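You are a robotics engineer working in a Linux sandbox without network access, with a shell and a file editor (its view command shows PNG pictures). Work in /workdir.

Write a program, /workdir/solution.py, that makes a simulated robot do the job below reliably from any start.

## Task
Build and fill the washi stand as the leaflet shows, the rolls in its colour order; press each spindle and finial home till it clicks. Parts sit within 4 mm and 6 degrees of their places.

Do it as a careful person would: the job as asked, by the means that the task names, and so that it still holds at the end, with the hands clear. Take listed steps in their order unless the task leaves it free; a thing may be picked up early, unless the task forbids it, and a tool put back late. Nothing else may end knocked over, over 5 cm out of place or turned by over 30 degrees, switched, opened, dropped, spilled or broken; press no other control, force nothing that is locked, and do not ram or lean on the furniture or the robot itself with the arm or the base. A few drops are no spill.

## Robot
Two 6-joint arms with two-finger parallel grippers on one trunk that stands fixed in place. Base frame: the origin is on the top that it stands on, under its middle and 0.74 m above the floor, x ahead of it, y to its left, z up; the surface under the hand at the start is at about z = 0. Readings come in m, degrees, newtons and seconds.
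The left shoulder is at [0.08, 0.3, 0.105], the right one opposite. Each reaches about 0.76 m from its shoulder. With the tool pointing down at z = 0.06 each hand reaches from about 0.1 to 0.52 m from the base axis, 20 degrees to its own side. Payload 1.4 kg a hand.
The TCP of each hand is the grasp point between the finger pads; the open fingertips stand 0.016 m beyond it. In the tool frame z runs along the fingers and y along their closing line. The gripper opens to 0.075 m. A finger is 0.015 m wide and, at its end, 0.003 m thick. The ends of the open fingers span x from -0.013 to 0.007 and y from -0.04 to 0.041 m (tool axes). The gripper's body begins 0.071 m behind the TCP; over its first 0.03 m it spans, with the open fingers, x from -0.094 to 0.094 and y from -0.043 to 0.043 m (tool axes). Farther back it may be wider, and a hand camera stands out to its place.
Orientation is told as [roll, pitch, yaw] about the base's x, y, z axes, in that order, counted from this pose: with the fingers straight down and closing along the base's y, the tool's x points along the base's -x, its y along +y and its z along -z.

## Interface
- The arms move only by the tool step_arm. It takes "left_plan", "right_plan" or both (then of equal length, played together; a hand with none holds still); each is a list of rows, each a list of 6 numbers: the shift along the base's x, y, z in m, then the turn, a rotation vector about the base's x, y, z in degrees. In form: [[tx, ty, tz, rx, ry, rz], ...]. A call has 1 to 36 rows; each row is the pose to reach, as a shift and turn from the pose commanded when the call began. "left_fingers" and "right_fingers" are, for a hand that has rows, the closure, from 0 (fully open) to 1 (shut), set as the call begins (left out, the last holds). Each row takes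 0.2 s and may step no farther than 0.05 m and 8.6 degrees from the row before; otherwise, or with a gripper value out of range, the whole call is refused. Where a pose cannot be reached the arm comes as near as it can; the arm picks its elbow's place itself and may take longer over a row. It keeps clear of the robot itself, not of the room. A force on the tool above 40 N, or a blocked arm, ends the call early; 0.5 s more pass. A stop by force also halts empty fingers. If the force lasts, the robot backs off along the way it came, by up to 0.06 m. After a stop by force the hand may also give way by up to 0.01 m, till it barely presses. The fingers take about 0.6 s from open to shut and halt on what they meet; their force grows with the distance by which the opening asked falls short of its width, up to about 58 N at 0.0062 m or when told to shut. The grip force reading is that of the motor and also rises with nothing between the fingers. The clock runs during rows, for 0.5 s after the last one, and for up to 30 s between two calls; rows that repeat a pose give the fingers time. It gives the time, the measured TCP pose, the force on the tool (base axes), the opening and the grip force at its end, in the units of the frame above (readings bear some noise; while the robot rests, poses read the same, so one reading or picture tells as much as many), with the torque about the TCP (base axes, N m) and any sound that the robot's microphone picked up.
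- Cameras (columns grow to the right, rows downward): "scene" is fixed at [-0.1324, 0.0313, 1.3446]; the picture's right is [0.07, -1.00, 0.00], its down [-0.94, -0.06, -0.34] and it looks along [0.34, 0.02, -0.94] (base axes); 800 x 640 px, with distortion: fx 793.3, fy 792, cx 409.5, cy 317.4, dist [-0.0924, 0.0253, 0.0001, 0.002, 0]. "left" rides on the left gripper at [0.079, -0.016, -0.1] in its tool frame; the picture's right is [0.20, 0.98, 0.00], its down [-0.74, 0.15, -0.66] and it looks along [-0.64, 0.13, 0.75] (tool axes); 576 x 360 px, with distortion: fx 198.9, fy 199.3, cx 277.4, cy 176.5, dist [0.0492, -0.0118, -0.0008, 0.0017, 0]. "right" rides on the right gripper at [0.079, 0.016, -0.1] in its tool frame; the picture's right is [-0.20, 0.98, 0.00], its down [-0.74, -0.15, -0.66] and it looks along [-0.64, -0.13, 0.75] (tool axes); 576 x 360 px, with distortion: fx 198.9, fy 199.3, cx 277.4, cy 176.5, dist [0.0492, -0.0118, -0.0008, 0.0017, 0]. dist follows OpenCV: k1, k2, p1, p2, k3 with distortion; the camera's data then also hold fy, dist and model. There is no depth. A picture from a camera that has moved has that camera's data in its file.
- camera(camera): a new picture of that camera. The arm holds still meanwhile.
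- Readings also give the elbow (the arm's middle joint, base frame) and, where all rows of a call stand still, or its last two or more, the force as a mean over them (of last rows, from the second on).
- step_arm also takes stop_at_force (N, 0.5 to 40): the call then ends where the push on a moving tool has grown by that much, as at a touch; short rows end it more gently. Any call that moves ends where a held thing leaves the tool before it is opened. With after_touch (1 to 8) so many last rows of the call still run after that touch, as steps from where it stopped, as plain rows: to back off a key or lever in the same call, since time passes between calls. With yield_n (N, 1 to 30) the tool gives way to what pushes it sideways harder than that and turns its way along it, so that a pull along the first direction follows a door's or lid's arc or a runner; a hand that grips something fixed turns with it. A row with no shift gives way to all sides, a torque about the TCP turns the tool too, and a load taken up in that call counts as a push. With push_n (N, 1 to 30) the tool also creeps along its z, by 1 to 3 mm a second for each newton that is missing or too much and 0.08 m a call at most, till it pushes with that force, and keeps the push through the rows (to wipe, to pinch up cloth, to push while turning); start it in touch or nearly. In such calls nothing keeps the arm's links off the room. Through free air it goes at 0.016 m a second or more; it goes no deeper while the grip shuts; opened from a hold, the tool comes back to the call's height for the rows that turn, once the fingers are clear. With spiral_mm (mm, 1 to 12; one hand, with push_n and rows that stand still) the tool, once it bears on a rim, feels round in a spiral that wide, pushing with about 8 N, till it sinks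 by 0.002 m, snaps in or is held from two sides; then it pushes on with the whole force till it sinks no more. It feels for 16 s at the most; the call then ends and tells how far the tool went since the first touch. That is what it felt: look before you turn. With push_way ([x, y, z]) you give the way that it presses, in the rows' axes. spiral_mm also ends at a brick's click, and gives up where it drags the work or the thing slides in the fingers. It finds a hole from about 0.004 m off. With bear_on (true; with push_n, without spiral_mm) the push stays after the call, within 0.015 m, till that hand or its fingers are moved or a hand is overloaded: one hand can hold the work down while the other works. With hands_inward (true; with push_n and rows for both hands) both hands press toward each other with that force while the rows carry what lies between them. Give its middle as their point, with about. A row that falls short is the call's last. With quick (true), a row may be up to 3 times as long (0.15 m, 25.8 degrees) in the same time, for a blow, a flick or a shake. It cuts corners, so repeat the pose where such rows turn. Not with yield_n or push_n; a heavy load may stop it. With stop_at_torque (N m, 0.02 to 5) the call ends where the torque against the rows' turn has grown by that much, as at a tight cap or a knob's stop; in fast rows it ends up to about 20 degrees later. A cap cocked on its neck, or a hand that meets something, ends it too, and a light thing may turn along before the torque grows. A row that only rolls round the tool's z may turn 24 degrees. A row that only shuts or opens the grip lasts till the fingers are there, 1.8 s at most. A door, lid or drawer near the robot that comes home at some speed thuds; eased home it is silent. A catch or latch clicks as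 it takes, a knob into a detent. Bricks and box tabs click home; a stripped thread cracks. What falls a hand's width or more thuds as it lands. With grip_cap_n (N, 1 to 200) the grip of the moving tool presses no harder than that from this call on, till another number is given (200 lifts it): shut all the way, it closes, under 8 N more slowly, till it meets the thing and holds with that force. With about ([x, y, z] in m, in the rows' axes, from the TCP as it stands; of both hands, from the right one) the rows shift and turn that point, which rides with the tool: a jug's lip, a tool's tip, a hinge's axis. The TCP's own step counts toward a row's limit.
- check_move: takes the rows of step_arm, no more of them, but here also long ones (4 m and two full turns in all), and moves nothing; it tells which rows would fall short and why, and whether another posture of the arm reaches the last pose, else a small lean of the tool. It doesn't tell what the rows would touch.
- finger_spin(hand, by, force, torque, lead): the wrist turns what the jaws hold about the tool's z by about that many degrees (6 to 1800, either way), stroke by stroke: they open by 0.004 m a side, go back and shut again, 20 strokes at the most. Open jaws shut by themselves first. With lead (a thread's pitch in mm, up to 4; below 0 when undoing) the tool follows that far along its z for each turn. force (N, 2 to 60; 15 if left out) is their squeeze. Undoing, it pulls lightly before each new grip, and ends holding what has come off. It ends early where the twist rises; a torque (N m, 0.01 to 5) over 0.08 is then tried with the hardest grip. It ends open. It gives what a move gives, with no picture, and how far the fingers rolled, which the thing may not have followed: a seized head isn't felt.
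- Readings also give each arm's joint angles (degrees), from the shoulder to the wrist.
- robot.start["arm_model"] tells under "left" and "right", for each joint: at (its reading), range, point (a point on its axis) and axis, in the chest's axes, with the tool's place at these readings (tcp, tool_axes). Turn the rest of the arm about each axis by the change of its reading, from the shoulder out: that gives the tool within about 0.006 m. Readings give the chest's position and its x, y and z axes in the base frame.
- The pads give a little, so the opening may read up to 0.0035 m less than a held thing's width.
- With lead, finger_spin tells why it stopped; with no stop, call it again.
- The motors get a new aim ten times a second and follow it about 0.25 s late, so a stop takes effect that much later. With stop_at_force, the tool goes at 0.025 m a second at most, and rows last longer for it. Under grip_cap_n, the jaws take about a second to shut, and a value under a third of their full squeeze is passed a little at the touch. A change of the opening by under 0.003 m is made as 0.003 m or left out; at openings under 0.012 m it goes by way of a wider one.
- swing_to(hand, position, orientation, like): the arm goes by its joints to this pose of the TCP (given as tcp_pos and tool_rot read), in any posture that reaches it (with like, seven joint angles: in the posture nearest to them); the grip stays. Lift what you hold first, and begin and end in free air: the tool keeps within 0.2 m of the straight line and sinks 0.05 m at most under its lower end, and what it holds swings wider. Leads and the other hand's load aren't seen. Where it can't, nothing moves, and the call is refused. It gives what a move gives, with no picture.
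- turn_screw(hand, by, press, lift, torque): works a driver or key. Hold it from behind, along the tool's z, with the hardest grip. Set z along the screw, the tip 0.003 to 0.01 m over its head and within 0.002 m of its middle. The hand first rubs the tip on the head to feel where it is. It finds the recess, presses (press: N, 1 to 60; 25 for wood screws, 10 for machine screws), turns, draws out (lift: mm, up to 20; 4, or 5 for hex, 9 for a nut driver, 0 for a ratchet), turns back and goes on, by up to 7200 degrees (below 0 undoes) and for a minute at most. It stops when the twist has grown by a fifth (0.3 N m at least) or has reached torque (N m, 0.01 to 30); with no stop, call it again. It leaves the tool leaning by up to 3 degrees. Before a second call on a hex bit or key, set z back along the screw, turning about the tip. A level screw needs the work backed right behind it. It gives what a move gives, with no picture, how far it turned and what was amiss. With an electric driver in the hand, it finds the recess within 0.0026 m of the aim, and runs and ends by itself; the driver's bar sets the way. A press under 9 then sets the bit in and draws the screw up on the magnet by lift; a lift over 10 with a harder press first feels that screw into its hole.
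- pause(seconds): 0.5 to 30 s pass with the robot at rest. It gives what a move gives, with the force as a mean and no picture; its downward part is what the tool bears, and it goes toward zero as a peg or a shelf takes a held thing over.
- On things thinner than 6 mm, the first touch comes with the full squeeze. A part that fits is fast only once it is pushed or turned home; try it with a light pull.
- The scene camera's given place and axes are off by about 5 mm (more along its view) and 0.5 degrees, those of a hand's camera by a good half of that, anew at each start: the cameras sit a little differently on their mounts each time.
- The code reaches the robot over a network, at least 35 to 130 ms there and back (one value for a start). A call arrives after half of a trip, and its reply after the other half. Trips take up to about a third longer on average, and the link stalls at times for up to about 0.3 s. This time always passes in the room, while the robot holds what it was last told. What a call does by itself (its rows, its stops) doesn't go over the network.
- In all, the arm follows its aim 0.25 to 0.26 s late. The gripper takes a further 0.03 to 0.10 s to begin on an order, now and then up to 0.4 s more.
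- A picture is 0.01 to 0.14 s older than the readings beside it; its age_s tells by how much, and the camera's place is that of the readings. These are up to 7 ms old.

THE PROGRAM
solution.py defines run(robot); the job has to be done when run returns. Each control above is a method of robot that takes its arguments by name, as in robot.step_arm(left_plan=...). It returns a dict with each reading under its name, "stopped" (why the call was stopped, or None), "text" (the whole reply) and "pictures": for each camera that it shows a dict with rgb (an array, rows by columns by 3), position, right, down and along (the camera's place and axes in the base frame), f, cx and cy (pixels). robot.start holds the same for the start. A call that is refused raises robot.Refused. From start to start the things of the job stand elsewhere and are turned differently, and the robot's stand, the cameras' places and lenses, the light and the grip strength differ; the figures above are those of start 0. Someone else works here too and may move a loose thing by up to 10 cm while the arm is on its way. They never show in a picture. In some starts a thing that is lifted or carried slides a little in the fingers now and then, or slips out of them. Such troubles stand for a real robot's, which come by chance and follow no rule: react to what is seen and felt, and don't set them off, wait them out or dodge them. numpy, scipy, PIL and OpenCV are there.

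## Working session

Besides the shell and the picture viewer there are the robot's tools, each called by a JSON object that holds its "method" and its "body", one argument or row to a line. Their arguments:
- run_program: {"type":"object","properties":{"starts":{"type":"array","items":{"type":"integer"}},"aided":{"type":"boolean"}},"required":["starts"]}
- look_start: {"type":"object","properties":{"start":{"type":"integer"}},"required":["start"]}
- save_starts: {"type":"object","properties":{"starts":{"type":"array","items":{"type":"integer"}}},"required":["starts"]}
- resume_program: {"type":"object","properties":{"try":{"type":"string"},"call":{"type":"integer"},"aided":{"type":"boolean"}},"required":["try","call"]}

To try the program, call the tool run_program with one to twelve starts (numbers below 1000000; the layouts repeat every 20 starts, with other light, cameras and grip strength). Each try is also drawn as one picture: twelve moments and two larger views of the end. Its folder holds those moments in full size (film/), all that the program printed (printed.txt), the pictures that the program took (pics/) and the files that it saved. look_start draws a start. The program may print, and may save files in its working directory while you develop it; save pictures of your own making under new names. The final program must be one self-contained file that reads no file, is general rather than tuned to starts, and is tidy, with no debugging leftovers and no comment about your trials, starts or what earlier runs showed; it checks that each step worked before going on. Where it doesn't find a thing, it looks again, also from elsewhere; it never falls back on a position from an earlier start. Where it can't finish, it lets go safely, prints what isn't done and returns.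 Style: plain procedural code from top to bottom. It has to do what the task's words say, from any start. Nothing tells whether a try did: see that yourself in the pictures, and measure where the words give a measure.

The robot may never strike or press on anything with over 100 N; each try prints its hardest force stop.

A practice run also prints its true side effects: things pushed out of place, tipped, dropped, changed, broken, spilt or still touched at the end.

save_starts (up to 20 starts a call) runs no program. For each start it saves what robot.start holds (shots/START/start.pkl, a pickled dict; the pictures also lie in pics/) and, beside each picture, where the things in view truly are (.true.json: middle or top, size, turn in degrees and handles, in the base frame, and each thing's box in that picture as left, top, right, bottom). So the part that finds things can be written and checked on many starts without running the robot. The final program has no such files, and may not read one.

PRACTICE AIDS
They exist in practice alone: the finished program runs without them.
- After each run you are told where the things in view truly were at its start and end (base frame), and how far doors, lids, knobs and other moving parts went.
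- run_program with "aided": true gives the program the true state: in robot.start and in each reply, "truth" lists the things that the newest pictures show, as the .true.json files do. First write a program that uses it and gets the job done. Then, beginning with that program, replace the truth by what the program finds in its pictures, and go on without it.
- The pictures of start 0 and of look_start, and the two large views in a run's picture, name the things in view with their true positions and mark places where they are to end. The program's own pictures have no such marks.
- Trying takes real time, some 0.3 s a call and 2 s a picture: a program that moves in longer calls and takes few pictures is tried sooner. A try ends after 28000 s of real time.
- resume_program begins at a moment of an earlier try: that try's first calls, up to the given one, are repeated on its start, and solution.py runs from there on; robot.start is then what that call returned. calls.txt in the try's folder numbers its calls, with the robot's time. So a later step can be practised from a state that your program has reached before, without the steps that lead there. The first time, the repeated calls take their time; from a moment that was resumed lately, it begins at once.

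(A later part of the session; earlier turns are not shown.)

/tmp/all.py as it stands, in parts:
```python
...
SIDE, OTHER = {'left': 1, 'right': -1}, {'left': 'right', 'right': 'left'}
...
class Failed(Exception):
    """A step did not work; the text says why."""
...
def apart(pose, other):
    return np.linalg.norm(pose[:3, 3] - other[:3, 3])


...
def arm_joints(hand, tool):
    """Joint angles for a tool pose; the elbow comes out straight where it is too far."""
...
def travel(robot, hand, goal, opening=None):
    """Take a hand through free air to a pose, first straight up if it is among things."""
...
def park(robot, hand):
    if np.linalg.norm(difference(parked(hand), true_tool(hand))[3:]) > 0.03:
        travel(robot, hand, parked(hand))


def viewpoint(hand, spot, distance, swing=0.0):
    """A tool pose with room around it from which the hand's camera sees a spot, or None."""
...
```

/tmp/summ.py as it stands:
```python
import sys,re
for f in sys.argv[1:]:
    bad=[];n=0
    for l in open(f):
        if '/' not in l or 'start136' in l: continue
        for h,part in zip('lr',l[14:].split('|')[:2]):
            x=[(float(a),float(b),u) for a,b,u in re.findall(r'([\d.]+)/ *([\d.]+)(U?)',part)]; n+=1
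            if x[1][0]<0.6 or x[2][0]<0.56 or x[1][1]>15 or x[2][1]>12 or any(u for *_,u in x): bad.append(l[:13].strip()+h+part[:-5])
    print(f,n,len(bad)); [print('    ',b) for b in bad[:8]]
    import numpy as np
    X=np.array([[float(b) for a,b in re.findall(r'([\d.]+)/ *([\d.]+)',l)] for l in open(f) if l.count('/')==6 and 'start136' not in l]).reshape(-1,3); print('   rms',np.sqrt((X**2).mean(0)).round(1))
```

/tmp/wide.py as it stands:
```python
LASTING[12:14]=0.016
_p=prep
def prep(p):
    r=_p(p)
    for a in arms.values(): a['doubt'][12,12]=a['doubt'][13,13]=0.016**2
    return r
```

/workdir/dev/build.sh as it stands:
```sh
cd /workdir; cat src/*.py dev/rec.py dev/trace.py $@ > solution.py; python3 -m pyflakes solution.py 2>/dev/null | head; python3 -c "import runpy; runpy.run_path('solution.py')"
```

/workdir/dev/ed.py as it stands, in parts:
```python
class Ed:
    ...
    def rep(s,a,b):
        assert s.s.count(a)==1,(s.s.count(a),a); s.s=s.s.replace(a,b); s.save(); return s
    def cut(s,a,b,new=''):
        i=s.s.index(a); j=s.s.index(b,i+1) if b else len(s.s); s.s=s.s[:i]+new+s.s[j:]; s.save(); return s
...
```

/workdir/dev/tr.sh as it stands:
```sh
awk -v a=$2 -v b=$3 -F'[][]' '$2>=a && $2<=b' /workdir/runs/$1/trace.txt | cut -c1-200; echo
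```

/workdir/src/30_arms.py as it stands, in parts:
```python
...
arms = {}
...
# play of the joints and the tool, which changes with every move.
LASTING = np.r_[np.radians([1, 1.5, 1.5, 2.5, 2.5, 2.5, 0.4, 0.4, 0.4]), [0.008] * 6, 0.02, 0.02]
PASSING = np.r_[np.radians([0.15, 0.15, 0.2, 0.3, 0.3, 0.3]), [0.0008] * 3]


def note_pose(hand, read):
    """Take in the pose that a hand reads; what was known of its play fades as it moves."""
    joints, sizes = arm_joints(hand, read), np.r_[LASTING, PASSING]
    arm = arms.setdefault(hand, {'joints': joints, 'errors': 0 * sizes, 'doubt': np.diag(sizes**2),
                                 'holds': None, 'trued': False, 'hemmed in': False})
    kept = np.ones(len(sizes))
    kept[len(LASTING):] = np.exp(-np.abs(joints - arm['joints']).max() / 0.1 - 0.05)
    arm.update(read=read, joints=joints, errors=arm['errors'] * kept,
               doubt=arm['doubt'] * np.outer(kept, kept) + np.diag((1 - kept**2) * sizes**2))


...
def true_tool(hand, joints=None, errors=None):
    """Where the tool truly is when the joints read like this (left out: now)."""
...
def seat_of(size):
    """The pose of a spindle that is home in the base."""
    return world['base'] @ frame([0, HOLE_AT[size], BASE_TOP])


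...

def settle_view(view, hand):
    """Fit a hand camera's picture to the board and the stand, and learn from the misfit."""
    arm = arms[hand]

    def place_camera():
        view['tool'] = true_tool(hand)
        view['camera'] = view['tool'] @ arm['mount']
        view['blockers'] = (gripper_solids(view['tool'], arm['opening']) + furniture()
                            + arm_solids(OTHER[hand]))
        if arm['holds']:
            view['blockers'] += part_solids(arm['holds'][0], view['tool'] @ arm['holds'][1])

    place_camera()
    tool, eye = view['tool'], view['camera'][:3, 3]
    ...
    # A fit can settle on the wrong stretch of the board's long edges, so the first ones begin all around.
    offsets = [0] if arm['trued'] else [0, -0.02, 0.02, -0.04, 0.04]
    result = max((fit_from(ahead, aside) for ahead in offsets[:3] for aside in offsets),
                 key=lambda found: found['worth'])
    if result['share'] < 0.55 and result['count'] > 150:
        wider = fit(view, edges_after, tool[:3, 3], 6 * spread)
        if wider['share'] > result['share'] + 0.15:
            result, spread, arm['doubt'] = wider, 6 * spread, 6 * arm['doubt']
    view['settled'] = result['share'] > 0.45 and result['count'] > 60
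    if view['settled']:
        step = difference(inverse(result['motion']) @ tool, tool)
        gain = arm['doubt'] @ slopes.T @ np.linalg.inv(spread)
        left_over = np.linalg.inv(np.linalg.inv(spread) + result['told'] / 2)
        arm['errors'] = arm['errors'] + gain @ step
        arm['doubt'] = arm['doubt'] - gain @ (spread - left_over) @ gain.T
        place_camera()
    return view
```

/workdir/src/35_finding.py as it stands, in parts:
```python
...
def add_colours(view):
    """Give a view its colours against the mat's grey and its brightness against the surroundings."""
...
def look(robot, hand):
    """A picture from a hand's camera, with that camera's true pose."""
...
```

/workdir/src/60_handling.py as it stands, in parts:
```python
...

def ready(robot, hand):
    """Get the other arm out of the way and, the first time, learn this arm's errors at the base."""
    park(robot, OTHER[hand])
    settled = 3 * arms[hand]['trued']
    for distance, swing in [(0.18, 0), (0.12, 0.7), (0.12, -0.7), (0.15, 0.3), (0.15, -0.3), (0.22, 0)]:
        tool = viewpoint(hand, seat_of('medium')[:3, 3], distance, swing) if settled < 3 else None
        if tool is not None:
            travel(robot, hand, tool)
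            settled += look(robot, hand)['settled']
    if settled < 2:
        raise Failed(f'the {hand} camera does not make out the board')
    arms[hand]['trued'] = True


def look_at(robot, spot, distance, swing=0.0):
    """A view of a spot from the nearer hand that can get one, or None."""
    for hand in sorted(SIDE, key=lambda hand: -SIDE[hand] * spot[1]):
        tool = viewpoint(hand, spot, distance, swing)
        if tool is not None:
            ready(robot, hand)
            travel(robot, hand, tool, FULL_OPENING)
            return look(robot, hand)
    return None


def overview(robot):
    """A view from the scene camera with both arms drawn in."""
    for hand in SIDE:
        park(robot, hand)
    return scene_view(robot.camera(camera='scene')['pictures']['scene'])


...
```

```bash
cd /workdir; export OMP_NUM_THREADS=1 OPENBLAS_NUM_THREADS=1; grep -n "^def apart" -A4 src/*.py; cat > /tmp/ed1.py <<'E'
exec(open('/workdir/dev/ed.py').read())
e=Ed('30_arms.py')
e.rep("""LASTING = np.r_[np.radians([1, 1.5, 1.5, 2.5, 2.5, 2.5, 0.4, 0.4, 0.4]), [0.008] * 6, 0.02, 0.02]
PASSING = np.r_[np.radians([0.15, 0.15, 0.2, 0.3, 0.3, 0.3]), [0.0008] * 3]
""","""LASTING = np.r_[np.radians([1, 1.5, 1.5, 2.5, 2.5, 2.5, 0.4, 0.4, 0.4]), [0.008] * 3,
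                0.016, 0.016, 0.008, 0.02, 0.02]
PASSING = np.r_[np.radians([0.15, 0.15, 0.2, 0.3, 0.3, 0.3]), [0.0008] * 3]
FIRST_DOUBT = np.diag(np.r_[LASTING, PASSING]**2)
""")
e.rep("""    joints, sizes = arm_joints(hand, read), np.r_[LASTING, PASSING]
    arm = arms.setdefault(hand, {'joints': joints, 'errors': 0 * sizes, 'doubt': np.diag(sizes**2),
                                 'holds': None, 'trued': False, 'hemmed in': False})
    kept = np.ones(len(sizes))
""","""    joints, kept = arm_joints(hand, read), np.ones(len(FIRST_DOUBT))
    arm = arms.setdefault(hand, {'joints': joints, 'errors': 0 * kept, 'doubt': FIRST_DOUBT,
                                 'holds': None, 'trued': False, 'hemmed in': False})
""")
e.rep("np.diag((1 - kept**2) * sizes**2))","(1 - kept**2) * FIRST_DOUBT)")
e.rep("""    view['settled'] = result['share'] > 0.45 and result['count'] > 60
""","""    view['settled'] = result['share'] > 0.45 and result['count'] > 60
    view['astray'] = result['share'] <= 0.45 and result['count'] > 150
""")
e=Ed('35_finding.py')
e.rep("""        settle_view(view, hand)
    return add_colours(view)
""","""        settle_view(view, hand)
    if arms[hand]['trued'] and view['astray'] and not arms[hand]['holds']:
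        arms[hand]['trued'] = False
        raise Failed(f'the {hand} camera does not see the board where it should be')
    return add_colours(view)
""")
e=Ed('60_handling.py')
e.cut("def ready(","def look_at(",'''def ready(robot, hand):
    """Get the other arm out of the way and, if need be, learn this arm's errors at the base."""
    park(robot, OTHER[hand])
    if arms[hand]['trued']:
        return
    arms[hand]['doubt'], looks, agreeing = FIRST_DOUBT, 0, 0
    for distance, swing in [(0.18, 0), (0.12, 0.7), (0.12, -0.7), (0.15, 0.3), (0.15, -0.3), (0.22, 0)]:
        tool = viewpoint(hand, seat_of('medium')[:3, 3], distance, swing)
        if tool is None:
            continue
        travel(robot, hand, tool)
        expected = true_tool(hand)
        if look(robot, hand)['settled']:
            looks, agreeing = looks + 1, agreeing + 1 if apart(true_tool(hand), expected) < 0.009 else 0
        if looks >= 3 and agreeing >= 2:
            arms[hand]['trued'] = True
            return
    overview(robot)                             # the stand may have been moved
    raise Failed(f'the {hand} camera does not make out the board')


''')
E
python3 /tmp/ed1.py; cat src/*.py > /tmp/all.py; python3 dev/lint.py /tmp/all.py; sed -i 's/from_x//' /tmp/wide.py; cat > /tmp/wide2.py <<'E'
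_p=prep
import os
def prep(p):
    r=_p(p)
    D=FIRST_DOUBT.copy()
    for k,s in eval(os.environ.get('SIG','{}')).items(): D[k,k]=s**2
    for a in arms.values(): a['doubt']=D
    return r
E
(SIG="{14:0.016}" python3 dev/calrun.py 1,None,4 /tmp/wide2.py > /tmp/n5.txt 2>&1) & SIG="{12:0.025,13:0.025}" python3 dev/calrun.py 1,None,4 /tmp/wide2.py > /tmp/n6.txt 2>&1; wait; python3 /tmp/summ.py /tmp/n4.txt /tmp/n5.txt /tmp/n6.txt
```

```text
src/10_geometry.py:121:def apart(pose, other):
src/10_geometry.py-122-    return np.linalg.norm(pose[:3, 3] - other[:3, 3])
src/10_geometry.py-123-
src/10_geometry.py-124-
src/10_geometry.py-125-def tool_axes(heading, tilt):
unused [] dups []
blank runs 0 lines 2045
/tmp/n4.txt 26 0
   rms [13.6  2.7  2.3]
/tmp/n5.txt 26 0
   rms [13.6  2.6  2.4]
/tmp/n6.txt 26 0
   rms [13.6  2.2  2.4]
```

```bash
cd /workdir; sed -i 's/0.016, 0.016, 0.008, 0.02, 0.02\]/0.02, 0.02, 0.008, 0.02, 0.02]/' src/30_arms.py; grep -n "^LASTING" -A3 src/30_arms.py; bash dev/build.sh; wc -l solution.py
```

```text
17:LASTING = np.r_[np.radians([1, 1.5, 1.5, 2.5, 2.5, 2.5, 0.4, 0.4, 0.4]), [0.008] * 3,
18-                0.02, 0.02, 0.008, 0.02, 0.02]
19-PASSING = np.r_[np.radians([0.15, 0.15, 0.2, 0.3, 0.3, 0.3]), [0.0008] * 3]
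20-FIRST_DOUBT = np.diag(np.r_[LASTING, PASSING]**2)
2123 solution.py
```

{"method": "run_program", "body": {
  "starts": [72,1004,1030,1051,1131,1135,1139,1119,1019,1015,99,1111]
}}

```text
start 72: the program ran to its end; ended at 865 s after 551 calls; force stops 0; side effects: none; picture: runs/038_start72/film.png
truly, at the start (base frame, m): pink washi roll middle [0.384, -0.072, 0.015], turned -45.0 degrees; red washi roll middle [0.356, 0.3, 0.012], turned 2.0 degrees; orange washi roll middle [0.404, -0.395, 0.013], turned 69.0 degrees; yellow washi roll middle [0.242, 0.123, 0.015], turned -44.0 degrees; green washi roll middle [0.393, -0.222, 0.015], turned 137.0 degrees; teal washi roll middle [0.469, 0.128, 0.015], turned 15.0 degrees; blue washi roll middle [0.242, 0.282, 0.015], turned 84.0 degrees; purple washi roll middle [0.046, -0.151, 0.008], turned -78.0 degrees; black washi roll middle [0.205, -0.352, 0.013], turned 12.0 degrees; white washi roll middle [0.418, 0.034, 0.015], turned -47.0 degrees; short beech spindle middle [0.376, 0.129, 0.02], turned 154.0 degrees; walnut finial middle [0.377, 0.222, 0.019], turned 144.0 degrees; medium beech spindle middle [0.443, -0.168, 0.02], turned -164.0 degrees; walnut finial middle [0.312, -0.398, 0.016], turned 20.0 degrees; tall beech spindle middle [0.475, -0.05, 0.06], turned 90.0 degrees; walnut finial middle [0.506, -0.204, 0.019], turned -127.0 degrees
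truly, at the end (base frame, m): pink washi roll middle [0.294, 0.027, 0.037], turned -174.0 degrees; red washi roll middle [0.294, 0.029, 0.052], turned 152.0 degrees; orange washi roll middle [0.294, -0.052, 0.037], turned 157.0 degrees; yellow washi roll middle [0.293, -0.051, 0.052], turned -65.0 degrees; green washi roll middle [0.294, -0.051, 0.067], turned 174.0 degrees; teal washi roll middle [0.294, -0.127, 0.037], turned -35.0 degrees; blue washi roll middle [0.295, -0.127, 0.052], turned -28.0 degrees; purple washi roll middle [0.296, -0.129, 0.067], turned 41.0 degrees; black washi roll middle [0.296, -0.128, 0.082], turned 3.0 degrees; white washi roll middle [0.295, -0.128, 0.097], turned -78.0 degrees; walnut finial middle [0.295, 0.028, 0.075], turned 113.0 degrees; medium beech spindle middle [0.295, -0.05, 0.051], turned -165.0 degrees; walnut finial middle [0.295, -0.128, 0.12], turned 148.0 degrees; walnut finial middle [0.295, -0.05, 0.09], turned 131.0 degrees; marble base middle [0.295, -0.05, 0.018], turned -90.0 degrees; tape project board middle [0.37, -0.05, 0.012], turned -90.0 degrees
[364] purple: row 24 steps farther than a row can; nothing moved
[549] The stand is built and filled.

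start 1004: the program ran to its end; ended at 1019 s after 615 calls; force stops 0; side effects: none; picture: runs/038_start1004/film.png
truly, at the start (base frame, m): pink washi roll middle [0.35, -0.23, 0.015], turned 164.0 degrees; orange washi roll middle [0.369, -0.33, 0.015], turned -85.0 degrees; yellow washi roll middle [0.266, 0.249, 0.015], turned 47.0 degrees; green washi roll middle [0.494, -0.199, 0.015], turned 68.0 degrees; teal washi roll middle [0.355, 0.165, 0.015], turned 129.0 degrees; blue washi roll middle [0.202, 0.175, 0.013], turned 9.0 degrees; purple washi roll middle [0.381, -0.409, 0.011], turned 20.0 degrees; black washi roll middle [0.305, -0.326, 0.015], turned -161.0 degrees; white washi roll middle [0.403, -0.005, 0.015], turned -135.0 degrees; short beech spindle middle [0.41, -0.258, 0.02], turned 125.0 degrees; walnut finial middle [0.511, 0.301, 0.016], turned -154.0 degrees; medium beech spindle middle [0.465, 0.078, 0.02], turned -129.0 degrees; walnut finial middle [0.232, -0.381, 0.019], turned 25.0 degrees; tall beech spindle middle [0.475, -0.05, 0.06], turned 90.0 degrees; walnut finial middle [0.392, -0.112, 0.019], turned 78.0 degrees; tape project board middle [0.37, -0.05, 0.012], turned -90.0 degrees
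truly, at the end (base frame, m): pink washi roll middle [0.295, 0.026, 0.037], turned 49.0 degrees; red washi roll middle [0.294, 0.027, 0.052], turned 163.0 degrees; orange washi roll middle [0.294, -0.051, 0.037], turned -29.0 degrees; yellow washi roll middle [0.296, -0.051, 0.052], turned 7.0 degrees; green washi roll middle [0.296, -0.05, 0.067], turned -32.0 degrees; teal washi roll middle [0.295, -0.126, 0.037], turned 97.0 degrees; blue washi roll middle [0.296, -0.129, 0.052], turned -168.0 degrees; purple washi roll middle [0.295, -0.128, 0.067], turned 82.0 degrees; black washi roll middle [0.294, -0.129, 0.082], turned 113.0 degrees; white washi roll middle [0.293, -0.128, 0.097], turned 85.0 degrees; walnut finial middle [0.295, -0.05, 0.09], turned -71.0 degrees; medium beech spindle middle [0.295, -0.05, 0.051], turned -156.0 degrees; walnut finial middle [0.295, 0.028, 0.075], turned -126.0 degrees; tall beech spindle middle [0.295, -0.128, 0.066], turned 121.0 degrees; walnut finial middle [0.295, -0.128, 0.12], turned -52.0 degrees; marble base middle [0.295, -0.05, 0.018], turned -90.0 degrees
[261] orange: it is not where it was
[614] The stand is built and filled.

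start 1030: the program ran to its end; ended at 914 s after 579 calls; force stops 0; side effects: none; picture: runs/038_start1030/film.png
truly, at the start (base frame, m): pink washi roll middle [0.322, -0.213, 0.015], turned -126.0 degrees; red washi roll middle [0.176, 0.198, 0.015], turned 87.0 degrees; orange washi roll middle [0.099, -0.126, 0.008], turned 89.0 degrees; yellow washi roll middle [0.328, 0.354, 0.012], turned 11.0 degrees; green washi roll middle [0.388, -0.131, 0.015], turned 10.0 degrees; teal washi roll middle [0.424, 0.204, 0.015], turned -163.0 degrees; blue washi roll middle [0.238, 0.348, 0.013], turned -96.0 degrees; purple washi roll middle [0.197, -0.349, 0.012], turned 29.0 degrees; black washi roll middle [0.23, -0.258, 0.015], turned -3.0 degrees; white washi roll middle [0.363, 0.115, 0.015], turned -166.0 degrees; short beech spindle middle [0.441, -0.153, 0.02], turned 178.0 degrees; walnut finial middle [0.161, 0.264, 0.019], turned -18.0 degrees; medium beech spindle middle [0.393, -0.203, 0.02], turned -179.0 degrees; walnut finial middle [0.348, -0.333, 0.019], turned 19.0 degrees; tall beech spindle middle [0.425, 0.0, 0.06], turned 90.0 degrees; walnut finial middle [0.333, -0.068, 0.019], turned 103.0 degrees
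truly, at the end (base frame, m): pink washi roll middle [0.244, 0.077, 0.037], turned -76.0 degrees; red washi roll middle [0.246, 0.079, 0.052], turned 137.0 degrees; orange washi roll middle [0.245, 0.002, 0.037], turned -103.0 degrees; yellow washi roll middle [0.246, 0.001, 0.052], turned 30.0 degrees; green washi roll middle [0.244, 0.0, 0.067], turned -100.0 degrees; blue washi roll middle [0.245, -0.076, 0.052], turned 132.0 degrees; white washi roll middle [0.244, -0.077, 0.097], turned -67.0 degrees; short beech spindle middle [0.245, 0.078, 0.044], turned 107.0 degrees; walnut finial middle [0.245, 0.0, 0.09], turned 154.0 degrees; walnut finial middle [0.245, 0.078, 0.075], turned 79.0 degrees; walnut finial middle [0.245, -0.078, 0.12], turned -139.0 degrees; marble base middle [0.245, 0.0, 0.018], turned -90.0 degrees; tape project board middle [0.32, 0.0, 0.012], turned -90.0 degrees; folded red t-shirt middle [0.15, -0.737, 0.035], turned -89.0 degrees; folded green t-shirt middle [0.158, -0.736, 0.014], turned -91.0 degrees; keepsake box middle [0.115, -0.735, 0.015], turned -90.0 degrees
[578] The stand is built and filled.

start 1051: the program ran to its end; ended at 949 s after 641 calls; force stops 0; side effects: none; picture: runs/038_start1051/film.png
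truly, at the start (base frame, m): pink washi roll middle [0.382, -0.214, 0.015], turned -153.0 degrees; red washi roll middle [0.365, 0.163, 0.015], turned -22.0 degrees; orange washi roll middle [0.248, -0.321, 0.015], turned 118.0 degrees; yellow washi roll middle [0.227, 0.168, 0.015], turned -16.0 degrees; green washi roll middle [0.371, -0.352, 0.015], turned 8.0 degrees; teal washi roll middle [0.484, 0.067, 0.015], turned 22.0 degrees; blue washi roll middle [0.23, 0.059, 0.015], turned -6.0 degrees; purple washi roll middle [0.423, -0.527, 0.008], turned -24.0 degrees; black washi roll middle [0.262, -0.487, 0.015], turned -100.0 degrees; white washi roll middle [0.378, 0.04, 0.015], turned -63.0 degrees; short beech spindle middle [0.445, -0.323, 0.02], turned -72.0 degrees; walnut finial middle [0.431, 0.189, 0.019], turned 119.0 degrees; medium beech spindle middle [0.429, -0.034, 0.02], turned -176.0 degrees; walnut finial middle [0.371, -0.449, 0.019], turned 175.0 degrees; tall beech spindle middle [0.475, -0.15, 0.06], turned 90.0 degrees; walnut finial middle [0.479, -0.021, 0.019], turned -41.0 degrees
truly, at the end (base frame, m): pink washi roll middle [0.294, -0.073, 0.037], turned -133.0 degrees; red washi roll middle [0.296, -0.07, 0.052], turned -52.0 degrees; orange washi roll middle [0.294, -0.151, 0.037], turned -76.0 degrees; yellow washi roll middle [0.295, -0.151, 0.052], turned -166.0 degrees; green washi roll middle [0.295, -0.151, 0.067], turned 70.0 degrees; teal washi roll middle [0.294, -0.229, 0.037], turned 1.0 degrees; blue washi roll middle [0.294, -0.228, 0.052], turned -31.0 degrees; purple washi roll middle [0.295, -0.227, 0.067], turned 38.0 degrees; black washi roll middle [0.295, -0.229, 0.082], turned -17.0 degrees; white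 washi roll middle [0.296, -0.228, 0.097], turned -90.0 degrees; walnut finial middle [0.295, -0.15, 0.09], turned 141.0 degrees; walnut finial middle [0.295, -0.228, 0.12], turned -133.0 degrees; tall beech spindle middle [0.295, -0.228, 0.066], turned 91.0 degrees; walnut finial middle [0.295, -0.072, 0.075], turned -38.0 degrees; marble base middle [0.295, -0.15, 0.018], turned -90.0 degrees; tape project board middle [0.37, -0.15, 0.012], turned -90.0 degrees
[640] The stand is built and filled.

start 1131: the program ran to its end; ended at 1210 s after 740 calls; force stops 0; side effects: none; picture: runs/038_start1131/film.png
truly, at the start (base frame, m): pink washi roll middle [0.382, -0.214, 0.015], turned -153.0 degrees; red washi roll middle [0.365, 0.163, 0.015], turned -22.0 degrees; orange washi roll middle [0.248, -0.321, 0.015], turned 118.0 degrees; yellow washi roll middle [0.227, 0.168, 0.015], turned -16.0 degrees; green washi roll middle [0.371, -0.352, 0.015], turned 8.0 degrees; teal washi roll middle [0.484, 0.067, 0.015], turned 22.0 degrees; blue washi roll middle [0.23, 0.059, 0.015], turned -6.0 degrees; purple washi roll middle [0.423, -0.527, 0.008], turned -24.0 degrees; black washi roll middle [0.262, -0.487, 0.015], turned -100.0 degrees; white washi roll middle [0.378, 0.04, 0.015], turned -63.0 degrees; short beech spindle middle [0.445, -0.323, 0.02], turned -72.0 degrees; walnut finial middle [0.431, 0.189, 0.019], turned 119.0 degrees; medium beech spindle middle [0.429, -0.034, 0.02], turned -176.0 degrees; walnut finial middle [0.371, -0.449, 0.019], turned 175.0 degrees; tall beech spindle middle [0.475, -0.15, 0.06], turned 90.0 degrees; walnut finial middle [0.479, -0.021, 0.019], turned -41.0 degrees
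truly, at the end (base frame, m): red washi roll middle [0.294, -0.072, 0.052], turned 167.0 degrees; orange washi roll middle [0.295, -0.152, 0.037], turned 11.0 degrees; yellow washi roll middle [0.294, -0.151, 0.052], turned -59.0 degrees; green washi roll middle [0.297, -0.15, 0.067], turned 39.0 degrees; teal washi roll middle [0.296, -0.227, 0.037], turned -29.0 degrees; blue washi roll middle [0.296, -0.229, 0.052], turned -38.0 degrees; purple washi roll middle [0.294, -0.229, 0.067], turned 35.0 degrees; black washi roll middle [0.296, -0.228, 0.082], turned -31.0 degrees; white washi roll middle [0.294, -0.228, 0.097], turned -85.0 degrees; walnut finial middle [0.295, -0.228, 0.12], turned 39.0 degrees; medium beech spindle middle [0.295, -0.15, 0.051], turned 155.0 degrees; walnut finial middle [0.295, -0.072, 0.075], turned -113.0 degrees; tall beech spindle middle [0.295, -0.228, 0.066], turned 102.0 degrees; walnut finial middle [0.295, -0.15, 0.09], turned -98.0 degrees; marble base middle [0.295, -0.15, 0.018], turned -90.0 degrees; tape project board middle [0.37, -0.15, 0.012], turned -90.0 degrees
[154] medium: the fingers do not get down round it
[188] medium: it slipped from the fingers
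[381] yellow: it has slid to the fingertips
[433] yellow: it catches on the spindle
[739] The stand is built and filled.

start 1135: the program ran to its end; ended at 990 s after 599 calls; force stops 0; side effects: none; picture: runs/038_start1135/film.png
truly, at the start (base frame, m): pink washi roll middle [0.427, -0.06, 0.015], turned -93.0 degrees; red washi roll middle [0.351, 0.442, 0.015], turned 14.0 degrees; orange washi roll middle [0.258, -0.172, 0.015], turned -111.0 degrees; yellow washi roll middle [0.236, 0.431, 0.015], turned 112.0 degrees; green washi roll middle [0.469, 0.005, 0.015], turned 44.0 degrees; teal washi roll middle [0.418, 0.314, 0.015], turned -95.0 degrees; blue washi roll middle [0.223, 0.33, 0.015], turned -3.0 degrees; purple washi roll middle [0.061, -0.112, 0.008], turned 164.0 degrees; black washi roll middle [0.11, 0.028, 0.008], turned -69.0 degrees; white washi roll middle [0.501, 0.284, 0.015], turned -180.0 degrees; short beech spindle middle [0.437, 0.095, 0.02], turned 178.0 degrees; walnut finial middle [0.417, 0.501, 0.016], turned -160.0 degrees; medium beech spindle middle [0.408, 0.17, 0.02], turned -159.0 degrees; walnut finial middle [0.349, -0.232, 0.012], turned -118.0 degrees; tall beech spindle middle [0.475, 0.15, 0.06], turned 90.0 degrees; walnut finial middle [0.404, 0.246, 0.019], turned 150.0 degrees
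truly, at the end (base frame, m): red washi roll middle [0.295, 0.227, 0.052], turned -176.0 degrees; orange washi roll middle [0.294, 0.149, 0.037], turned 159.0 degrees; yellow washi roll middle [0.295, 0.149, 0.052], turned -97.0 degrees; green washi roll middle [0.295, 0.15, 0.067], turned 34.0 degrees; teal washi roll middle [0.294, 0.072, 0.037], turned -154.0 degrees; blue washi roll middle [0.293, 0.072, 0.052], turned 100.0 degrees; purple washi roll middle [0.295, 0.073, 0.067], turned -17.0 degrees; black washi roll middle [0.294, 0.073, 0.082], turned 100.0 degrees; white washi roll middle [0.294, 0.073, 0.097], turned -91.0 degrees; walnut finial middle [0.295, 0.072, 0.12], turned 108.0 degrees; walnut finial middle [0.295, 0.15, 0.09], turned -59.0 degrees; tall beech spindle middle [0.295, 0.072, 0.066], turned 58.0 degrees; walnut finial middle [0.295, 0.228, 0.075], turned -75.0 degrees; folded red t-shirt middle [0.2, -0.587, 0.035], turned -89.0 degrees; folded green t-shirt middle [0.208, -0.586, 0.014], turned -91.0 degrees; keepsake box middle [0.165, -0.585, 0.015], turned -90.0 degrees
[117] medium: it slipped from the fingers
[598] The stand is built and filled.

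start 1139: the program ran to its end; ended at 903 s after 581 calls; force stops 0; side effects: none; picture: runs/038_start1139/film.png
truly, at the start (base frame, m): pink washi roll middle [0.431, -0.209, 0.015], turned -141.0 degrees; red washi roll middle [0.343, 0.076, 0.015], turned -38.0 degrees; orange washi roll middle [0.311, -0.387, 0.015], turned 78.0 degrees; yellow washi roll middle [0.348, 0.195, 0.013], turned -175.0 degrees; green washi roll middle [0.46, -0.359, 0.015], turned -97.0 degrees; teal washi roll middle [0.411, -0.056, 0.015], turned -68.0 degrees; purple washi roll middle [0.419, -0.511, 0.011], turned -135.0 degrees; black washi roll middle [0.179, -0.321, 0.008], turned 135.0 degrees; white washi roll middle [0.468, 0.056, 0.015], turned -122.0 degrees; short beech spindle middle [0.52, -0.08, 0.02], turned 140.0 degrees; medium beech spindle middle [0.493, -0.274, 0.02], turned -131.0 degrees; walnut finial middle [0.226, -0.504, 0.015], turned 11.0 degrees; tall beech spindle middle [0.475, -0.15, 0.06], turned 90.0 degrees; walnut finial middle [0.427, -0.119, 0.019], turned 153.0 degrees; tape project board middle [0.37, -0.15, 0.012], turned -90.0 degrees; marble base middle [0.295, -0.15, 0.018], turned -90.0 degrees
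truly, at the end (base frame, m): pink washi roll middle [0.294, -0.073, 0.037], turned -90.0 degrees; red washi roll middle [0.296, -0.071, 0.052], turned 173.0 degrees; orange washi roll middle [0.294, -0.15, 0.037], turned 138.0 degrees; teal washi roll middle [0.294, -0.227, 0.037], turned 36.0 degrees; blue washi roll middle [0.294, -0.229, 0.052], turned 87.0 degrees; purple washi roll middle [0.295, -0.226, 0.067], turned -72.0 degrees; black washi roll middle [0.296, -0.228, 0.082], turned 85.0 degrees; white washi roll middle [0.295, -0.229, 0.097], turned -103.0 degrees; walnut finial middle [0.295, -0.228, 0.12], turned -97.0 degrees; walnut finial middle [0.295, -0.072, 0.075], turned 158.0 degrees; marble base middle [0.295, -0.15, 0.018], turned -90.0 degrees; tape project board middle [0.37, -0.15, 0.012], turned -90.0 degrees
[580] The stand is built and filled.

start 1119: the program ran to its end; ended at 2804 s after 1132 calls; force stops 0; side effects: none; picture: runs/038_start1119/film.png
truly, at the start (base frame, m): pink washi roll middle [0.431, -0.209, 0.015], turned -141.0 degrees; red washi roll middle [0.343, 0.076, 0.015], turned -38.0 degrees; orange washi roll middle [0.311, -0.387, 0.015], turned 78.0 degrees; yellow washi roll middle [0.348, 0.195, 0.013], turned -175.0 degrees; green washi roll middle [0.46, -0.359, 0.015], turned -97.0 degrees; teal washi roll middle [0.411, -0.056, 0.015], turned -68.0 degrees; blue washi roll middle [0.279, 0.196, 0.013], turned 118.0 degrees; purple washi roll middle [0.419, -0.511, 0.011], turned -135.0 degrees; black washi roll middle [0.179, -0.321, 0.008], turned 135.0 degrees; white washi roll middle [0.468, 0.056, 0.015], turned -122.0 degrees; short beech spindle middle [0.52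, -0.08, 0.02], turned 140.0 degrees; walnut finial middle [0.217, 0.135, 0.019], turned 84.0 degrees; medium beech spindle middle [0.493, -0.274, 0.02], turned -131.0 degrees; walnut finial middle [0.226, -0.504, 0.015], turned 11.0 degrees; tall beech spindle middle [0.475, -0.15, 0.06], turned 90.0 degrees; walnut finial middle [0.427, -0.119, 0.019], turned 153.0 degrees
truly, at the end (base frame, m): pink washi roll middle [0.431, -0.209, 0.015], turned -141.0 degrees; red washi roll middle [0.343, 0.076, 0.015], turned -38.0 degrees; orange washi roll middle [0.311, -0.387, 0.015], turned 78.0 degrees; yellow washi roll middle [0.348, 0.195, 0.013], turned -175.0 degrees; green washi roll middle [0.46, -0.359, 0.015], turned -97.0 degrees; teal washi roll middle [0.411, -0.056, 0.015], turned -68.0 degrees; blue washi roll middle [0.279, 0.196, 0.013], turned 118.0 degrees; purple washi roll middle [0.419, -0.511, 0.011], turned -135.0 degrees; black washi roll middle [0.179, -0.321, 0.008], turned 135.0 degrees; white washi roll middle [0.468, 0.056, 0.015], turned -122.0 degrees; short beech spindle middle [0.295, -0.072, 0.044], turned 112.0 degrees; walnut finial middle [0.217, 0.135, 0.019], turned 84.0 degrees; medium beech spindle middle [0.488, -0.152, 0.036], turned 88.0 degrees; walnut finial middle [0.226, -0.504, 0.015], turned 11.0 degrees; tall beech spindle middle [0.295, -0.228, 0.066], turned 74.0 degrees; walnut finial middle [0.427, -0.119, 0.019], turned 153.0 degrees
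[159] medium: it slipped from the fingers
[371] medium: it is nowhere to be seen
[520] medium: it could not be made out from close by
[607] medium: it is nowhere to be seen
[819] medium: it is nowhere to be seen
[949] medium: it is nowhere to be seen
[1131] medium: it is nowhere to be seen
[1131] Stopped: medium could not be put in its place. Not done: medium, pink, red, orange, yellow, green, teal, blue, purple, black, white, finial 1, finial 2, finial 3

start 1019: the program ran to its end; ended at 2332 s after 1045 calls; force stops 0; side effects: none; picture: runs/038_start1019/film.png
truly, at the start (base frame, m): pink washi roll middle [0.431, -0.209, 0.015], turned -141.0 degrees; red washi roll middle [0.343, 0.076, 0.015], turned -38.0 degrees; orange washi roll middle [0.311, -0.387, 0.015], turned 78.0 degrees; yellow washi roll middle [0.348, 0.195, 0.013], turned -175.0 degrees; green washi roll middle [0.46, -0.359, 0.015], turned -97.0 degrees; teal washi roll middle [0.411, -0.056, 0.015], turned -68.0 degrees; purple washi roll middle [0.419, -0.511, 0.011], turned -135.0 degrees; black washi roll middle [0.179, -0.321, 0.008], turned 135.0 degrees; white washi roll middle [0.468, 0.056, 0.015], turned -122.0 degrees; short beech spindle middle [0.52, -0.08, 0.02], turned 140.0 degrees; medium beech spindle middle [0.493, -0.274, 0.02], turned -131.0 degrees; walnut finial middle [0.226, -0.504, 0.015], turned 11.0 degrees; tall beech spindle middle [0.475, -0.15, 0.06], turned 90.0 degrees; walnut finial middle [0.427, -0.119, 0.019], turned 153.0 degrees; tape project board middle [0.37, -0.15, 0.012], turned -90.0 degrees; marble base middle [0.295, -0.15, 0.018], turned -90.0 degrees
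truly, at the end (base frame, m): pink washi roll middle [0.431, -0.209, 0.015], turned -141.0 degrees; orange washi roll middle [0.311, -0.387, 0.015], turned 78.0 degrees; yellow washi roll middle [0.348, 0.195, 0.013], turned -175.0 degrees; green washi roll middle [0.46, -0.359, 0.015], turned -97.0 degrees; blue washi roll middle [0.279, 0.196, 0.013], turned 118.0 degrees; purple washi roll middle [0.419, -0.511, 0.011], turned -135.0 degrees; black washi roll middle [0.179, -0.321, 0.008], turned 135.0 degrees; walnut finial middle [0.217, 0.135, 0.019], turned 84.0 degrees; walnut finial middle [0.226, -0.504, 0.015], turned 11.0 degrees; tall beech spindle middle [0.447, -0.102, 0.034], turned 11.0 degrees; walnut finial middle [0.427, -0.119, 0.019], turned 153.0 degrees; marble base middle [0.295, -0.15, 0.018], turned -90.0 degrees; tape project board middle [0.37, -0.15, 0.012], turned -90.0 degrees
[35] short: the right camera does not see the board where it should be
[155] medium: it is not where it was
[301] tall: it is nowhere to be seen
[401] tall: it is nowhere to be seen
[431] tall: it could not be made out from close by
[495] tall: it could not be made out from close by
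[661] tall: it could not be made out from close by
[774] tall: it could not be made out from close by
[861] tall: it is nowhere to be seen
[1044] tall: it could not be made out from close by
[1044] Stopped: tall could not be put in its place. Not done: tall, pink, red, orange, yellow, green, teal, blue, purple, black, white, finial 1, finial 2, finial 3

start 1015: the program ran to its end; ended at 842 s after 523 calls; force stops 0; side effects: none; picture: runs/038_start1015/film.png
truly, at the start (base frame, m): pink washi roll middle [0.427, -0.06, 0.015], turned -93.0 degrees; red washi roll middle [0.351, 0.442, 0.015], turned 14.0 degrees; orange washi roll middle [0.258, -0.172, 0.015], turned -111.0 degrees; yellow washi roll middle [0.236, 0.431, 0.015], turned 112.0 degrees; green washi roll middle [0.469, 0.005, 0.015], turned 44.0 degrees; teal washi roll middle [0.418, 0.314, 0.015], turned -95.0 degrees; blue washi roll middle [0.223, 0.33, 0.015], turned -3.0 degrees; purple washi roll middle [0.061, -0.112, 0.008], turned 164.0 degrees; black washi roll middle [0.11, 0.028, 0.008], turned -69.0 degrees; white washi roll middle [0.501, 0.284, 0.015], turned -180.0 degrees; short beech spindle middle [0.437, 0.095, 0.02], turned 178.0 degrees; walnut finial middle [0.417, 0.501, 0.016], turned -160.0 degrees; medium beech spindle middle [0.408, 0.17, 0.02], turned -159.0 degrees; walnut finial middle [0.349, -0.232, 0.012], turned -118.0 degrees; tall beech spindle middle [0.475, 0.15, 0.06], turned 90.0 degrees; walnut finial middle [0.404, 0.246, 0.019], turned 150.0 degrees
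truly, at the end (base frame, m): pink washi roll middle [0.296, 0.227, 0.037], turned -53.0 degrees; red washi roll middle [0.295, 0.227, 0.052], turned -16.0 degrees; orange washi roll middle [0.295, 0.15, 0.037], turned 160.0 degrees; yellow washi roll middle [0.296, 0.149, 0.052], turned 42.0 degrees; green washi roll middle [0.295, 0.151, 0.067], turned 55.0 degrees; teal washi roll middle [0.295, 0.072, 0.037], turned -155.0 degrees; blue washi roll middle [0.294, 0.073, 0.052], turned -64.0 degrees; purple washi roll middle [0.295, 0.072, 0.067], turned -15.0 degrees; black washi roll middle [0.297, 0.072, 0.082], turned 105.0 degrees; white washi roll middle [0.294, 0.072, 0.097], turned 107.0 degrees; walnut finial middle [0.295, 0.15, 0.09], turned 100.0 degrees; walnut finial middle [0.295, 0.072, 0.12], turned -89.0 degrees; tall beech spindle middle [0.295, 0.072, 0.066], turned 92.0 degrees; walnut finial middle [0.295, 0.228, 0.075], turned 140.0 degrees; folded red t-shirt middle [0.2, -0.587, 0.035], turned -89.0 degrees; folded green t-shirt middle [0.208, -0.586, 0.014], turned -91.0 degrees
[522] The stand is built and filled.

start 99: the program ran to its end; ended at 933 s after 591 calls; force stops 0; side effects: none; picture: runs/038_start99/film.png
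truly, at the start (base frame, m): pink washi roll middle [0.431, -0.209, 0.015], turned -141.0 degrees; red washi roll middle [0.343, 0.076, 0.015], turned -38.0 degrees; orange washi roll middle [0.311, -0.387, 0.015], turned 78.0 degrees; yellow washi roll middle [0.348, 0.195, 0.013], turned -175.0 degrees; green washi roll middle [0.46, -0.359, 0.015], turned -97.0 degrees; teal washi roll middle [0.411, -0.056, 0.015], turned -68.0 degrees; blue washi roll middle [0.279, 0.196, 0.013], turned 118.0 degrees; purple washi roll middle [0.419, -0.511, 0.011], turned -135.0 degrees; black washi roll middle [0.179, -0.321, 0.008], turned 135.0 degrees; white washi roll middle [0.468, 0.056, 0.015], turned -122.0 degrees; short beech spindle middle [0.52, -0.08, 0.02], turned 140.0 degrees; walnut finial middle [0.217, 0.135, 0.019], turned 84.0 degrees; medium beech spindle middle [0.493, -0.274, 0.02], turned -131.0 degrees; tall beech spindle middle [0.475, -0.15, 0.06], turned 90.0 degrees; walnut finial middle [0.427, -0.119, 0.019], turned 153.0 degrees; tape project board middle [0.37, -0.15, 0.012], turned -90.0 degrees
truly, at the end (base frame, m): pink washi roll middle [0.295, -0.072, 0.037], turned -89.0 degrees; red washi roll middle [0.294, -0.073, 0.052], turned 173.0 degrees; orange washi roll middle [0.294, -0.151, 0.037], turned 138.0 degrees; yellow washi roll middle [0.294, -0.149, 0.052], turned -147.0 degrees; green washi roll middle [0.296, -0.149, 0.067], turned -67.0 degrees; teal washi roll middle [0.296, -0.228, 0.037], turned 41.0 degrees; blue washi roll middle [0.294, -0.227, 0.052], turned 27.0 degrees; purple washi roll middle [0.294, -0.229, 0.067], turned 35.0 degrees; black washi roll middle [0.294, -0.228, 0.082], turned -25.0 degrees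; white washi roll middle [0.294, -0.228, 0.097], turned -123.0 degrees; walnut finial middle [0.295, -0.072, 0.075], turned -86.0 degrees; walnut finial middle [0.295, -0.228, 0.12], turned 128.0 degrees; walnut finial middle [0.295, -0.15, 0.09], turned 152.0 degrees; marble base middle [0.295, -0.15, 0.018], turned -90.0 degrees; tape project board middle [0.37, -0.15, 0.012], turned -90.0 degrees
[590] The stand is built and filled.

start 1111: the program ran to its end; ended at 905 s after 574 calls; force stops 0; side effects: none; picture: runs/038_start1111/film.png
truly, at the start (base frame, m): pink washi roll middle [0.382, -0.214, 0.015], turned -153.0 degrees; red washi roll middle [0.365, 0.163, 0.015], turned -22.0 degrees; orange washi roll middle [0.248, -0.321, 0.015], turned 118.0 degrees; yellow washi roll middle [0.227, 0.168, 0.015], turned -16.0 degrees; green washi roll middle [0.371, -0.352, 0.015], turned 8.0 degrees; teal washi roll middle [0.484, 0.067, 0.015], turned 22.0 degrees; blue washi roll middle [0.23, 0.059, 0.015], turned -6.0 degrees; purple washi roll middle [0.423, -0.527, 0.008], turned -24.0 degrees; black washi roll middle [0.262, -0.487, 0.015], turned -100.0 degrees; white washi roll middle [0.378, 0.04, 0.015], turned -63.0 degrees; short beech spindle middle [0.445, -0.323, 0.02], turned -72.0 degrees; walnut finial middle [0.431, 0.189, 0.019], turned 119.0 degrees; medium beech spindle middle [0.429, -0.034, 0.02], turned -176.0 degrees; walnut finial middle [0.371, -0.449, 0.019], turned 175.0 degrees; tall beech spindle middle [0.475, -0.15, 0.06], turned 90.0 degrees; walnut finial middle [0.479, -0.021, 0.019], turned -41.0 degrees
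truly, at the end (base frame, m): pink washi roll middle [0.294, -0.073, 0.037], turned 88.0 degrees; red washi roll middle [0.294, -0.072, 0.052], turned -63.0 degrees; orange washi roll middle [0.294, -0.151, 0.037], turned 148.0 degrees; yellow washi roll middle [0.295, -0.151, 0.052], turned -19.0 degrees; green washi roll middle [0.295, -0.15, 0.067], turned 38.0 degrees; teal washi roll middle [0.296, -0.228, 0.037], turned -28.0 degrees; blue washi roll middle [0.296, -0.227, 0.052], turned 80.0 degrees; purple washi roll middle [0.295, -0.228, 0.067], turned -104.0 degrees; black washi roll middle [0.295, -0.23, 0.082], turned -30.0 degrees; white washi roll middle [0.295, -0.228, 0.097], turned -82.0 degrees; walnut finial middle [0.295, -0.072, 0.075], turned 154.0 degrees; medium beech spindle middle [0.295, -0.15, 0.051], turned 38.0 degrees; walnut finial middle [0.295, -0.15, 0.09], turned 30.0 degrees; walnut finial middle [0.295, -0.228, 0.12], turned -88.0 degrees; marble base middle [0.295, -0.15, 0.018], turned -90.0 degrees; tape project board middle [0.37, -0.15, 0.012], turned -90.0 degrees
[573] The stand is built and filled.
```

```bash
cd /workdir; bash dev/tr.sh 038_start1019 0 240 | cut -c1-170 | grep -v "spot .* \[\] missing" | head -120
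```

```text
[0]    spot scene  13 missing ['short', 'blue', 'finial 3']
[5]    look r 635/0.77 5.6d 41.6mm stand 0/0.00 
[7]    look r 530/0.46 0.3d 22.3mm stand 0/0.00 
[9]    look r 682/0.22 2.4d 13.1mm stand 0/0.00 
[11]    look r 120/0.76 0.8d 5.8mm stand 0/0.00 
[11]    spot right  ['blue', 'finial 3'] missing ['short']
[14]    look l 556/0.62 6.0d 34.8mm stand 0/0.00 
[16]    look l 687/0.45 0.4d 20.0mm stand 0/0.00 
[18]    look l 558/0.53 0.6d 21.9mm stand 0/0.00 
[20]    look l 358/0.51 0.8d 7.2mm stand 92/0.97 
[22]    look l 194/0.74 0.6d 3.9mm stand 0/0.00 
[25]    look r 437/0.82 0.4d 3.4mm stand 195/0.97 
[27]    look r 549/0.62 0.2d 1.0mm stand 156/0.95 
[29]    look r 418/0.72 0.4d 2.5mm stand 0/0.00 
[29]    spot right  ['short'] missing []
[31]    look r 483/0.69 0.3d 1.0mm stand 0/0.00 
[31]    spot right  ['short'] missing ['teal', 'finial 2']
[31]  plan short 0.26 right at [531.  -81.2  19.7] ax [0.45, 0.89, 0.0] lean 130 w25 o33 RELAY
[35] !! short: the right camera does not see the board where it should be
[37]    look r 590/0.40 0.7d 49.2mm stand 0/0.00 
[39]    look r 529/0.50 0.3d 23.2mm stand 0/0.00 
[41]    look r 677/0.55 0.3d 23.6mm stand 0/0.00 
[43]    look r 471/0.69 0.3d 1.1mm stand 0/0.00 
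[43]    spot right  ['short'] missing ['teal', 'finial 2']
[43]  plan short 0.07 left at [531.3 -81.4  19.7] ax [0.45, 0.89, -0.0] lean 90 w10 o18 RELAY
[48]    look l 208/0.79 0.4d 3.4mm stand 0/0.00 
[48]    refit 40 m0.74 c0.90 [-1.4  0.6 -0. ]
[56]   gripped short 0.0084 off [-0.5  0.7  0.6]
[58]    look l 209/1.00 0.3d 2.3mm stand 0/0.00 
[58]    hold 165 m0.74/0.74 s0.78 shift 1.4
[60]    look l 328/0.78 0.5d 2.3mm stand 88/0.99 
[60]    hold 160 m0.76/0.76 s0.84 shift 0.6
[60]    spot left  ['finial 3'] missing []
[67]    look l 367/0.74 0.5d 0.9mm stand 58/0.95 
[67]    spot left  ['red', 'short', 'finial 3'] missing []
[67]  plan short 0.78 left at [255.4  57.2  19.9] ax [0.87, 0.49, -0.0] lean 60 w25 o41 
[71]    look l 473/0.80 0.3d 1.3mm stand 191/0.97 
[71]    refit 37 m0.81 c0.95 [-0.1 -0.1  0.3]
[74]   gripped short 0.0241 off [-0.1  0.2  0.5]
[76]    look l 475/0.87 0.3d 1.9mm stand 196/0.97 
[76]    hold 116 m0.66/0.65 s0.84 shift 1.9
[78]    look l 432/0.73 0.4d 1.9mm stand 187/0.87 
[78]    hold 107 m0.58/0.62 s0.77 shift 0.5
[85]    look l 408/0.73 0.2d 1.8mm stand 172/0.83 
[85]    hold 110 m0.62/0.66 s0.72 shift 0.3
[90]   sink 10 short 5.8 off [ 3.  -2.2 15.8] F [0.3 0.3 1.4]
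[91]   feel 0.003 off [ 4.2 -4.2 15.7]
[92]   feel 0.006 off [-0.1 -2.6 14.8]
[94]    look l 404/0.68 0.3d 1.1mm stand 163/0.82 
[94]    hold 112 m0.59/0.56 s0.77 shift 0.2
[98]   sink 11 short 3.8 off [ 1.3 -1.1 14.6] F [ 1.1 -0.8  0.8]
[99]   feel 0.003 off [ 0.2 -1.5 12.1]
[100]   feel 0.006 off [ 2.8 -2.  15.7]
[102]    look l 405/0.68 0.2d 0.9mm stand 164/0.81 
[102]    hold 114 m0.62/0.63 s0.78 shift 0.4
[106]   sink 10 short 1.8 off [ 0.9 -0.4 11.4] F [-1.7 -0.2  1.3]
[107]   feel 0.003 off [ 0.7 -0.7  8.4]
[110]   sink 2 short -0.3 off [ 0.6 -0.   1.7] F [ 1.1 -1.6  1.4]
[116]    look r 616/0.67 0.2d 1.0mm stand 251/0.88 
[116]    in place short True 128 m0.71 [-0.1 -0.1  1.1] c0.99
[119]   gripped short 0.0241 off [ 1.  -0.6  1.2]
[125]   HEARD snap None ['add_part', 'press']
[126]   press True lever 0.003 h 0.8 F [-0.4 -0.7 16.9] after [ 0.2 -0.3  0.8]
[129]    look r 630/0.67 0.1d 1.0mm stand 254/0.90 
[129]    in place short True 129 m0.67 [-0.1  0.   0.4] c0.98
[129] DONE short t 81
[131]    look r 597/0.68 0.2d 3.1mm stand 0/0.00 
[131]    spot right  ['green', 'pink', 'medium'] missing []
[131]  plan medium 0.39 right at [ 501.9 -277.8   20. ] ax [0.95, -0.3, 0.0] lean 110 w25 o41 RELAY
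[135]    look r 356/0.83 0.5d 1.3mm stand 0/0.00 
[135]    refit 51 m0.82 c0.98 [-1.1  0.4  0.5]
[139]   gripped medium 0.0241 off [0.9 0.6 1. ]
[141]    look r 331/0.85 0.3d 1.1mm stand 0/0.00 
[141]    hold 144 m0.76/0.73 s0.83 shift 2.3
[143]    look r 602/0.76 0.5d 3.7mm stand 285/0.87 
[143]    hold 142 m0.75/0.73 s0.80 shift 0.2
[143]    spot right  ['finial 3'] missing []
[151]    look l 430/0.76 0.4d 0.8mm stand 118/0.77 
[151]    spot left  ['red', 'medium', 'finial 3'] missing []
[151]  plan medium 0.78 left at [261.4  48.2  20. ] ax [0.86, 0.51, 0.0] lean 60 w25 o41 
[155]    look l 661/0.82 0.4d 0.9mm stand 374/0.88 
[155]    refit -0 m-0.01 c0.00 [-0.6 -0.8  0. ]
[155]    spot left  ['finial 3', 'red', 'medium'] missing []
[155] !! medium: it is not where it was
[157]    look l 536/0.75 0.2d 1.3mm stand 231/0.79 
[157]    spot left  ['blue', 'yellow', 'red', 'medium'] missing ['finial 3']
[157]  plan medium 0.92 left at [306.2 100.2  19.9] ax [-0.15, 0.99, -0.0] lean -45 w25 o41 
[161]    look l 273/0.67 0.4d 1.5mm stand 66/0.73 
[161]    refit 37 m0.81 c0.94 [ 0.8 -1.4  0.1]
[164]   gripped medium 0.0241 off [ 0.6  0.1 -0. ]
[166]    look l 247/0.68 0.4d 1.3mm stand 50/0.74 
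[166]    hold 134 m0.70/0.70 s0.75 shift 0.8
[168]    look l 572/0.88 0.2d 0.6mm stand 209/0.95 
[168]    hold 134 m0.73/0.74 s0.84 shift 0.3
[175]    look l 567/0.86 0.1d 0.8mm stand 206/0.96 
[175]    hold 134 m0.72/0.74 s0.84 shift 0.3
[181]   sink 10 short 4.1 off [ 1.2 -0.5 14.1] F [ 4.6 -3.7  1.3]
[182]   feel 0.003 off [ 0.4 -1.  13.9]
[183]   feel 0.006 off [ 2.8 -1.8 15.5]
[185]    look l 570/0.86 0.2d 1.1mm stand 220/0.96 
[185]    hold 136 m0.71/0.66 s0.82 shift 0.3
[188]   sink 9 short 3.0 off [-0.7 -0.9 12.1] F [0.4 0.5 0.3]
[189]   feel 0.003 off [-0.9 -0.9  7. ]
[192]   sink 2 short -0.6 off [ 0.5 -0.5  1.4] F [ 1.9 -1.5  2.3]
[198]    look r 746/0.80 0.3d 0.3mm stand 392/0.85 
[198]    in place medium True 138 m0.72 [0.2 0.2 1.2] c0.98
[201]   gripped medium 0.0241 off [ 0.3 -0.3  0.3]
[207]   HEARD snap None ['add_part', 'press']
[208]   press True lever 0.003 h 0.6 F [ 0.2  1.  17.6] after [0.3 0.4 0.8]
[211]    look r 758/0.80 0.2d 0.3mm stand 398/0.85 
[211]    in place medium True 136 m0.69 [-0.   0.   0.2] c0.98
[211] DONE medium t 104
[213]    look r 0/0.00 0.0d 0.0mm stand 0/0.00 UNSETTLED
[213]    refit -0 m0.26 c0.93 [ 3.6  2.7 -0. ]
[215]    look r 0/0.00 0.0d 0.0mm stand 0/0.00 UNSETTLED
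[215]    refit -0 m0.21 c0.92 [ 2.1 -2.2  0. ]
[219]    look r 99/0.94 0.5d 3.9mm stand 0/0.00 
[222]    look l 389/0.64 0.4d 1.3mm stand 114/0.94 
[224]    look l 195/0.89 0.4d 2.2mm stand 0/0.00 
[227]    look r 628/0.82 0.4d 3.2mm stand 389/0.85 
```

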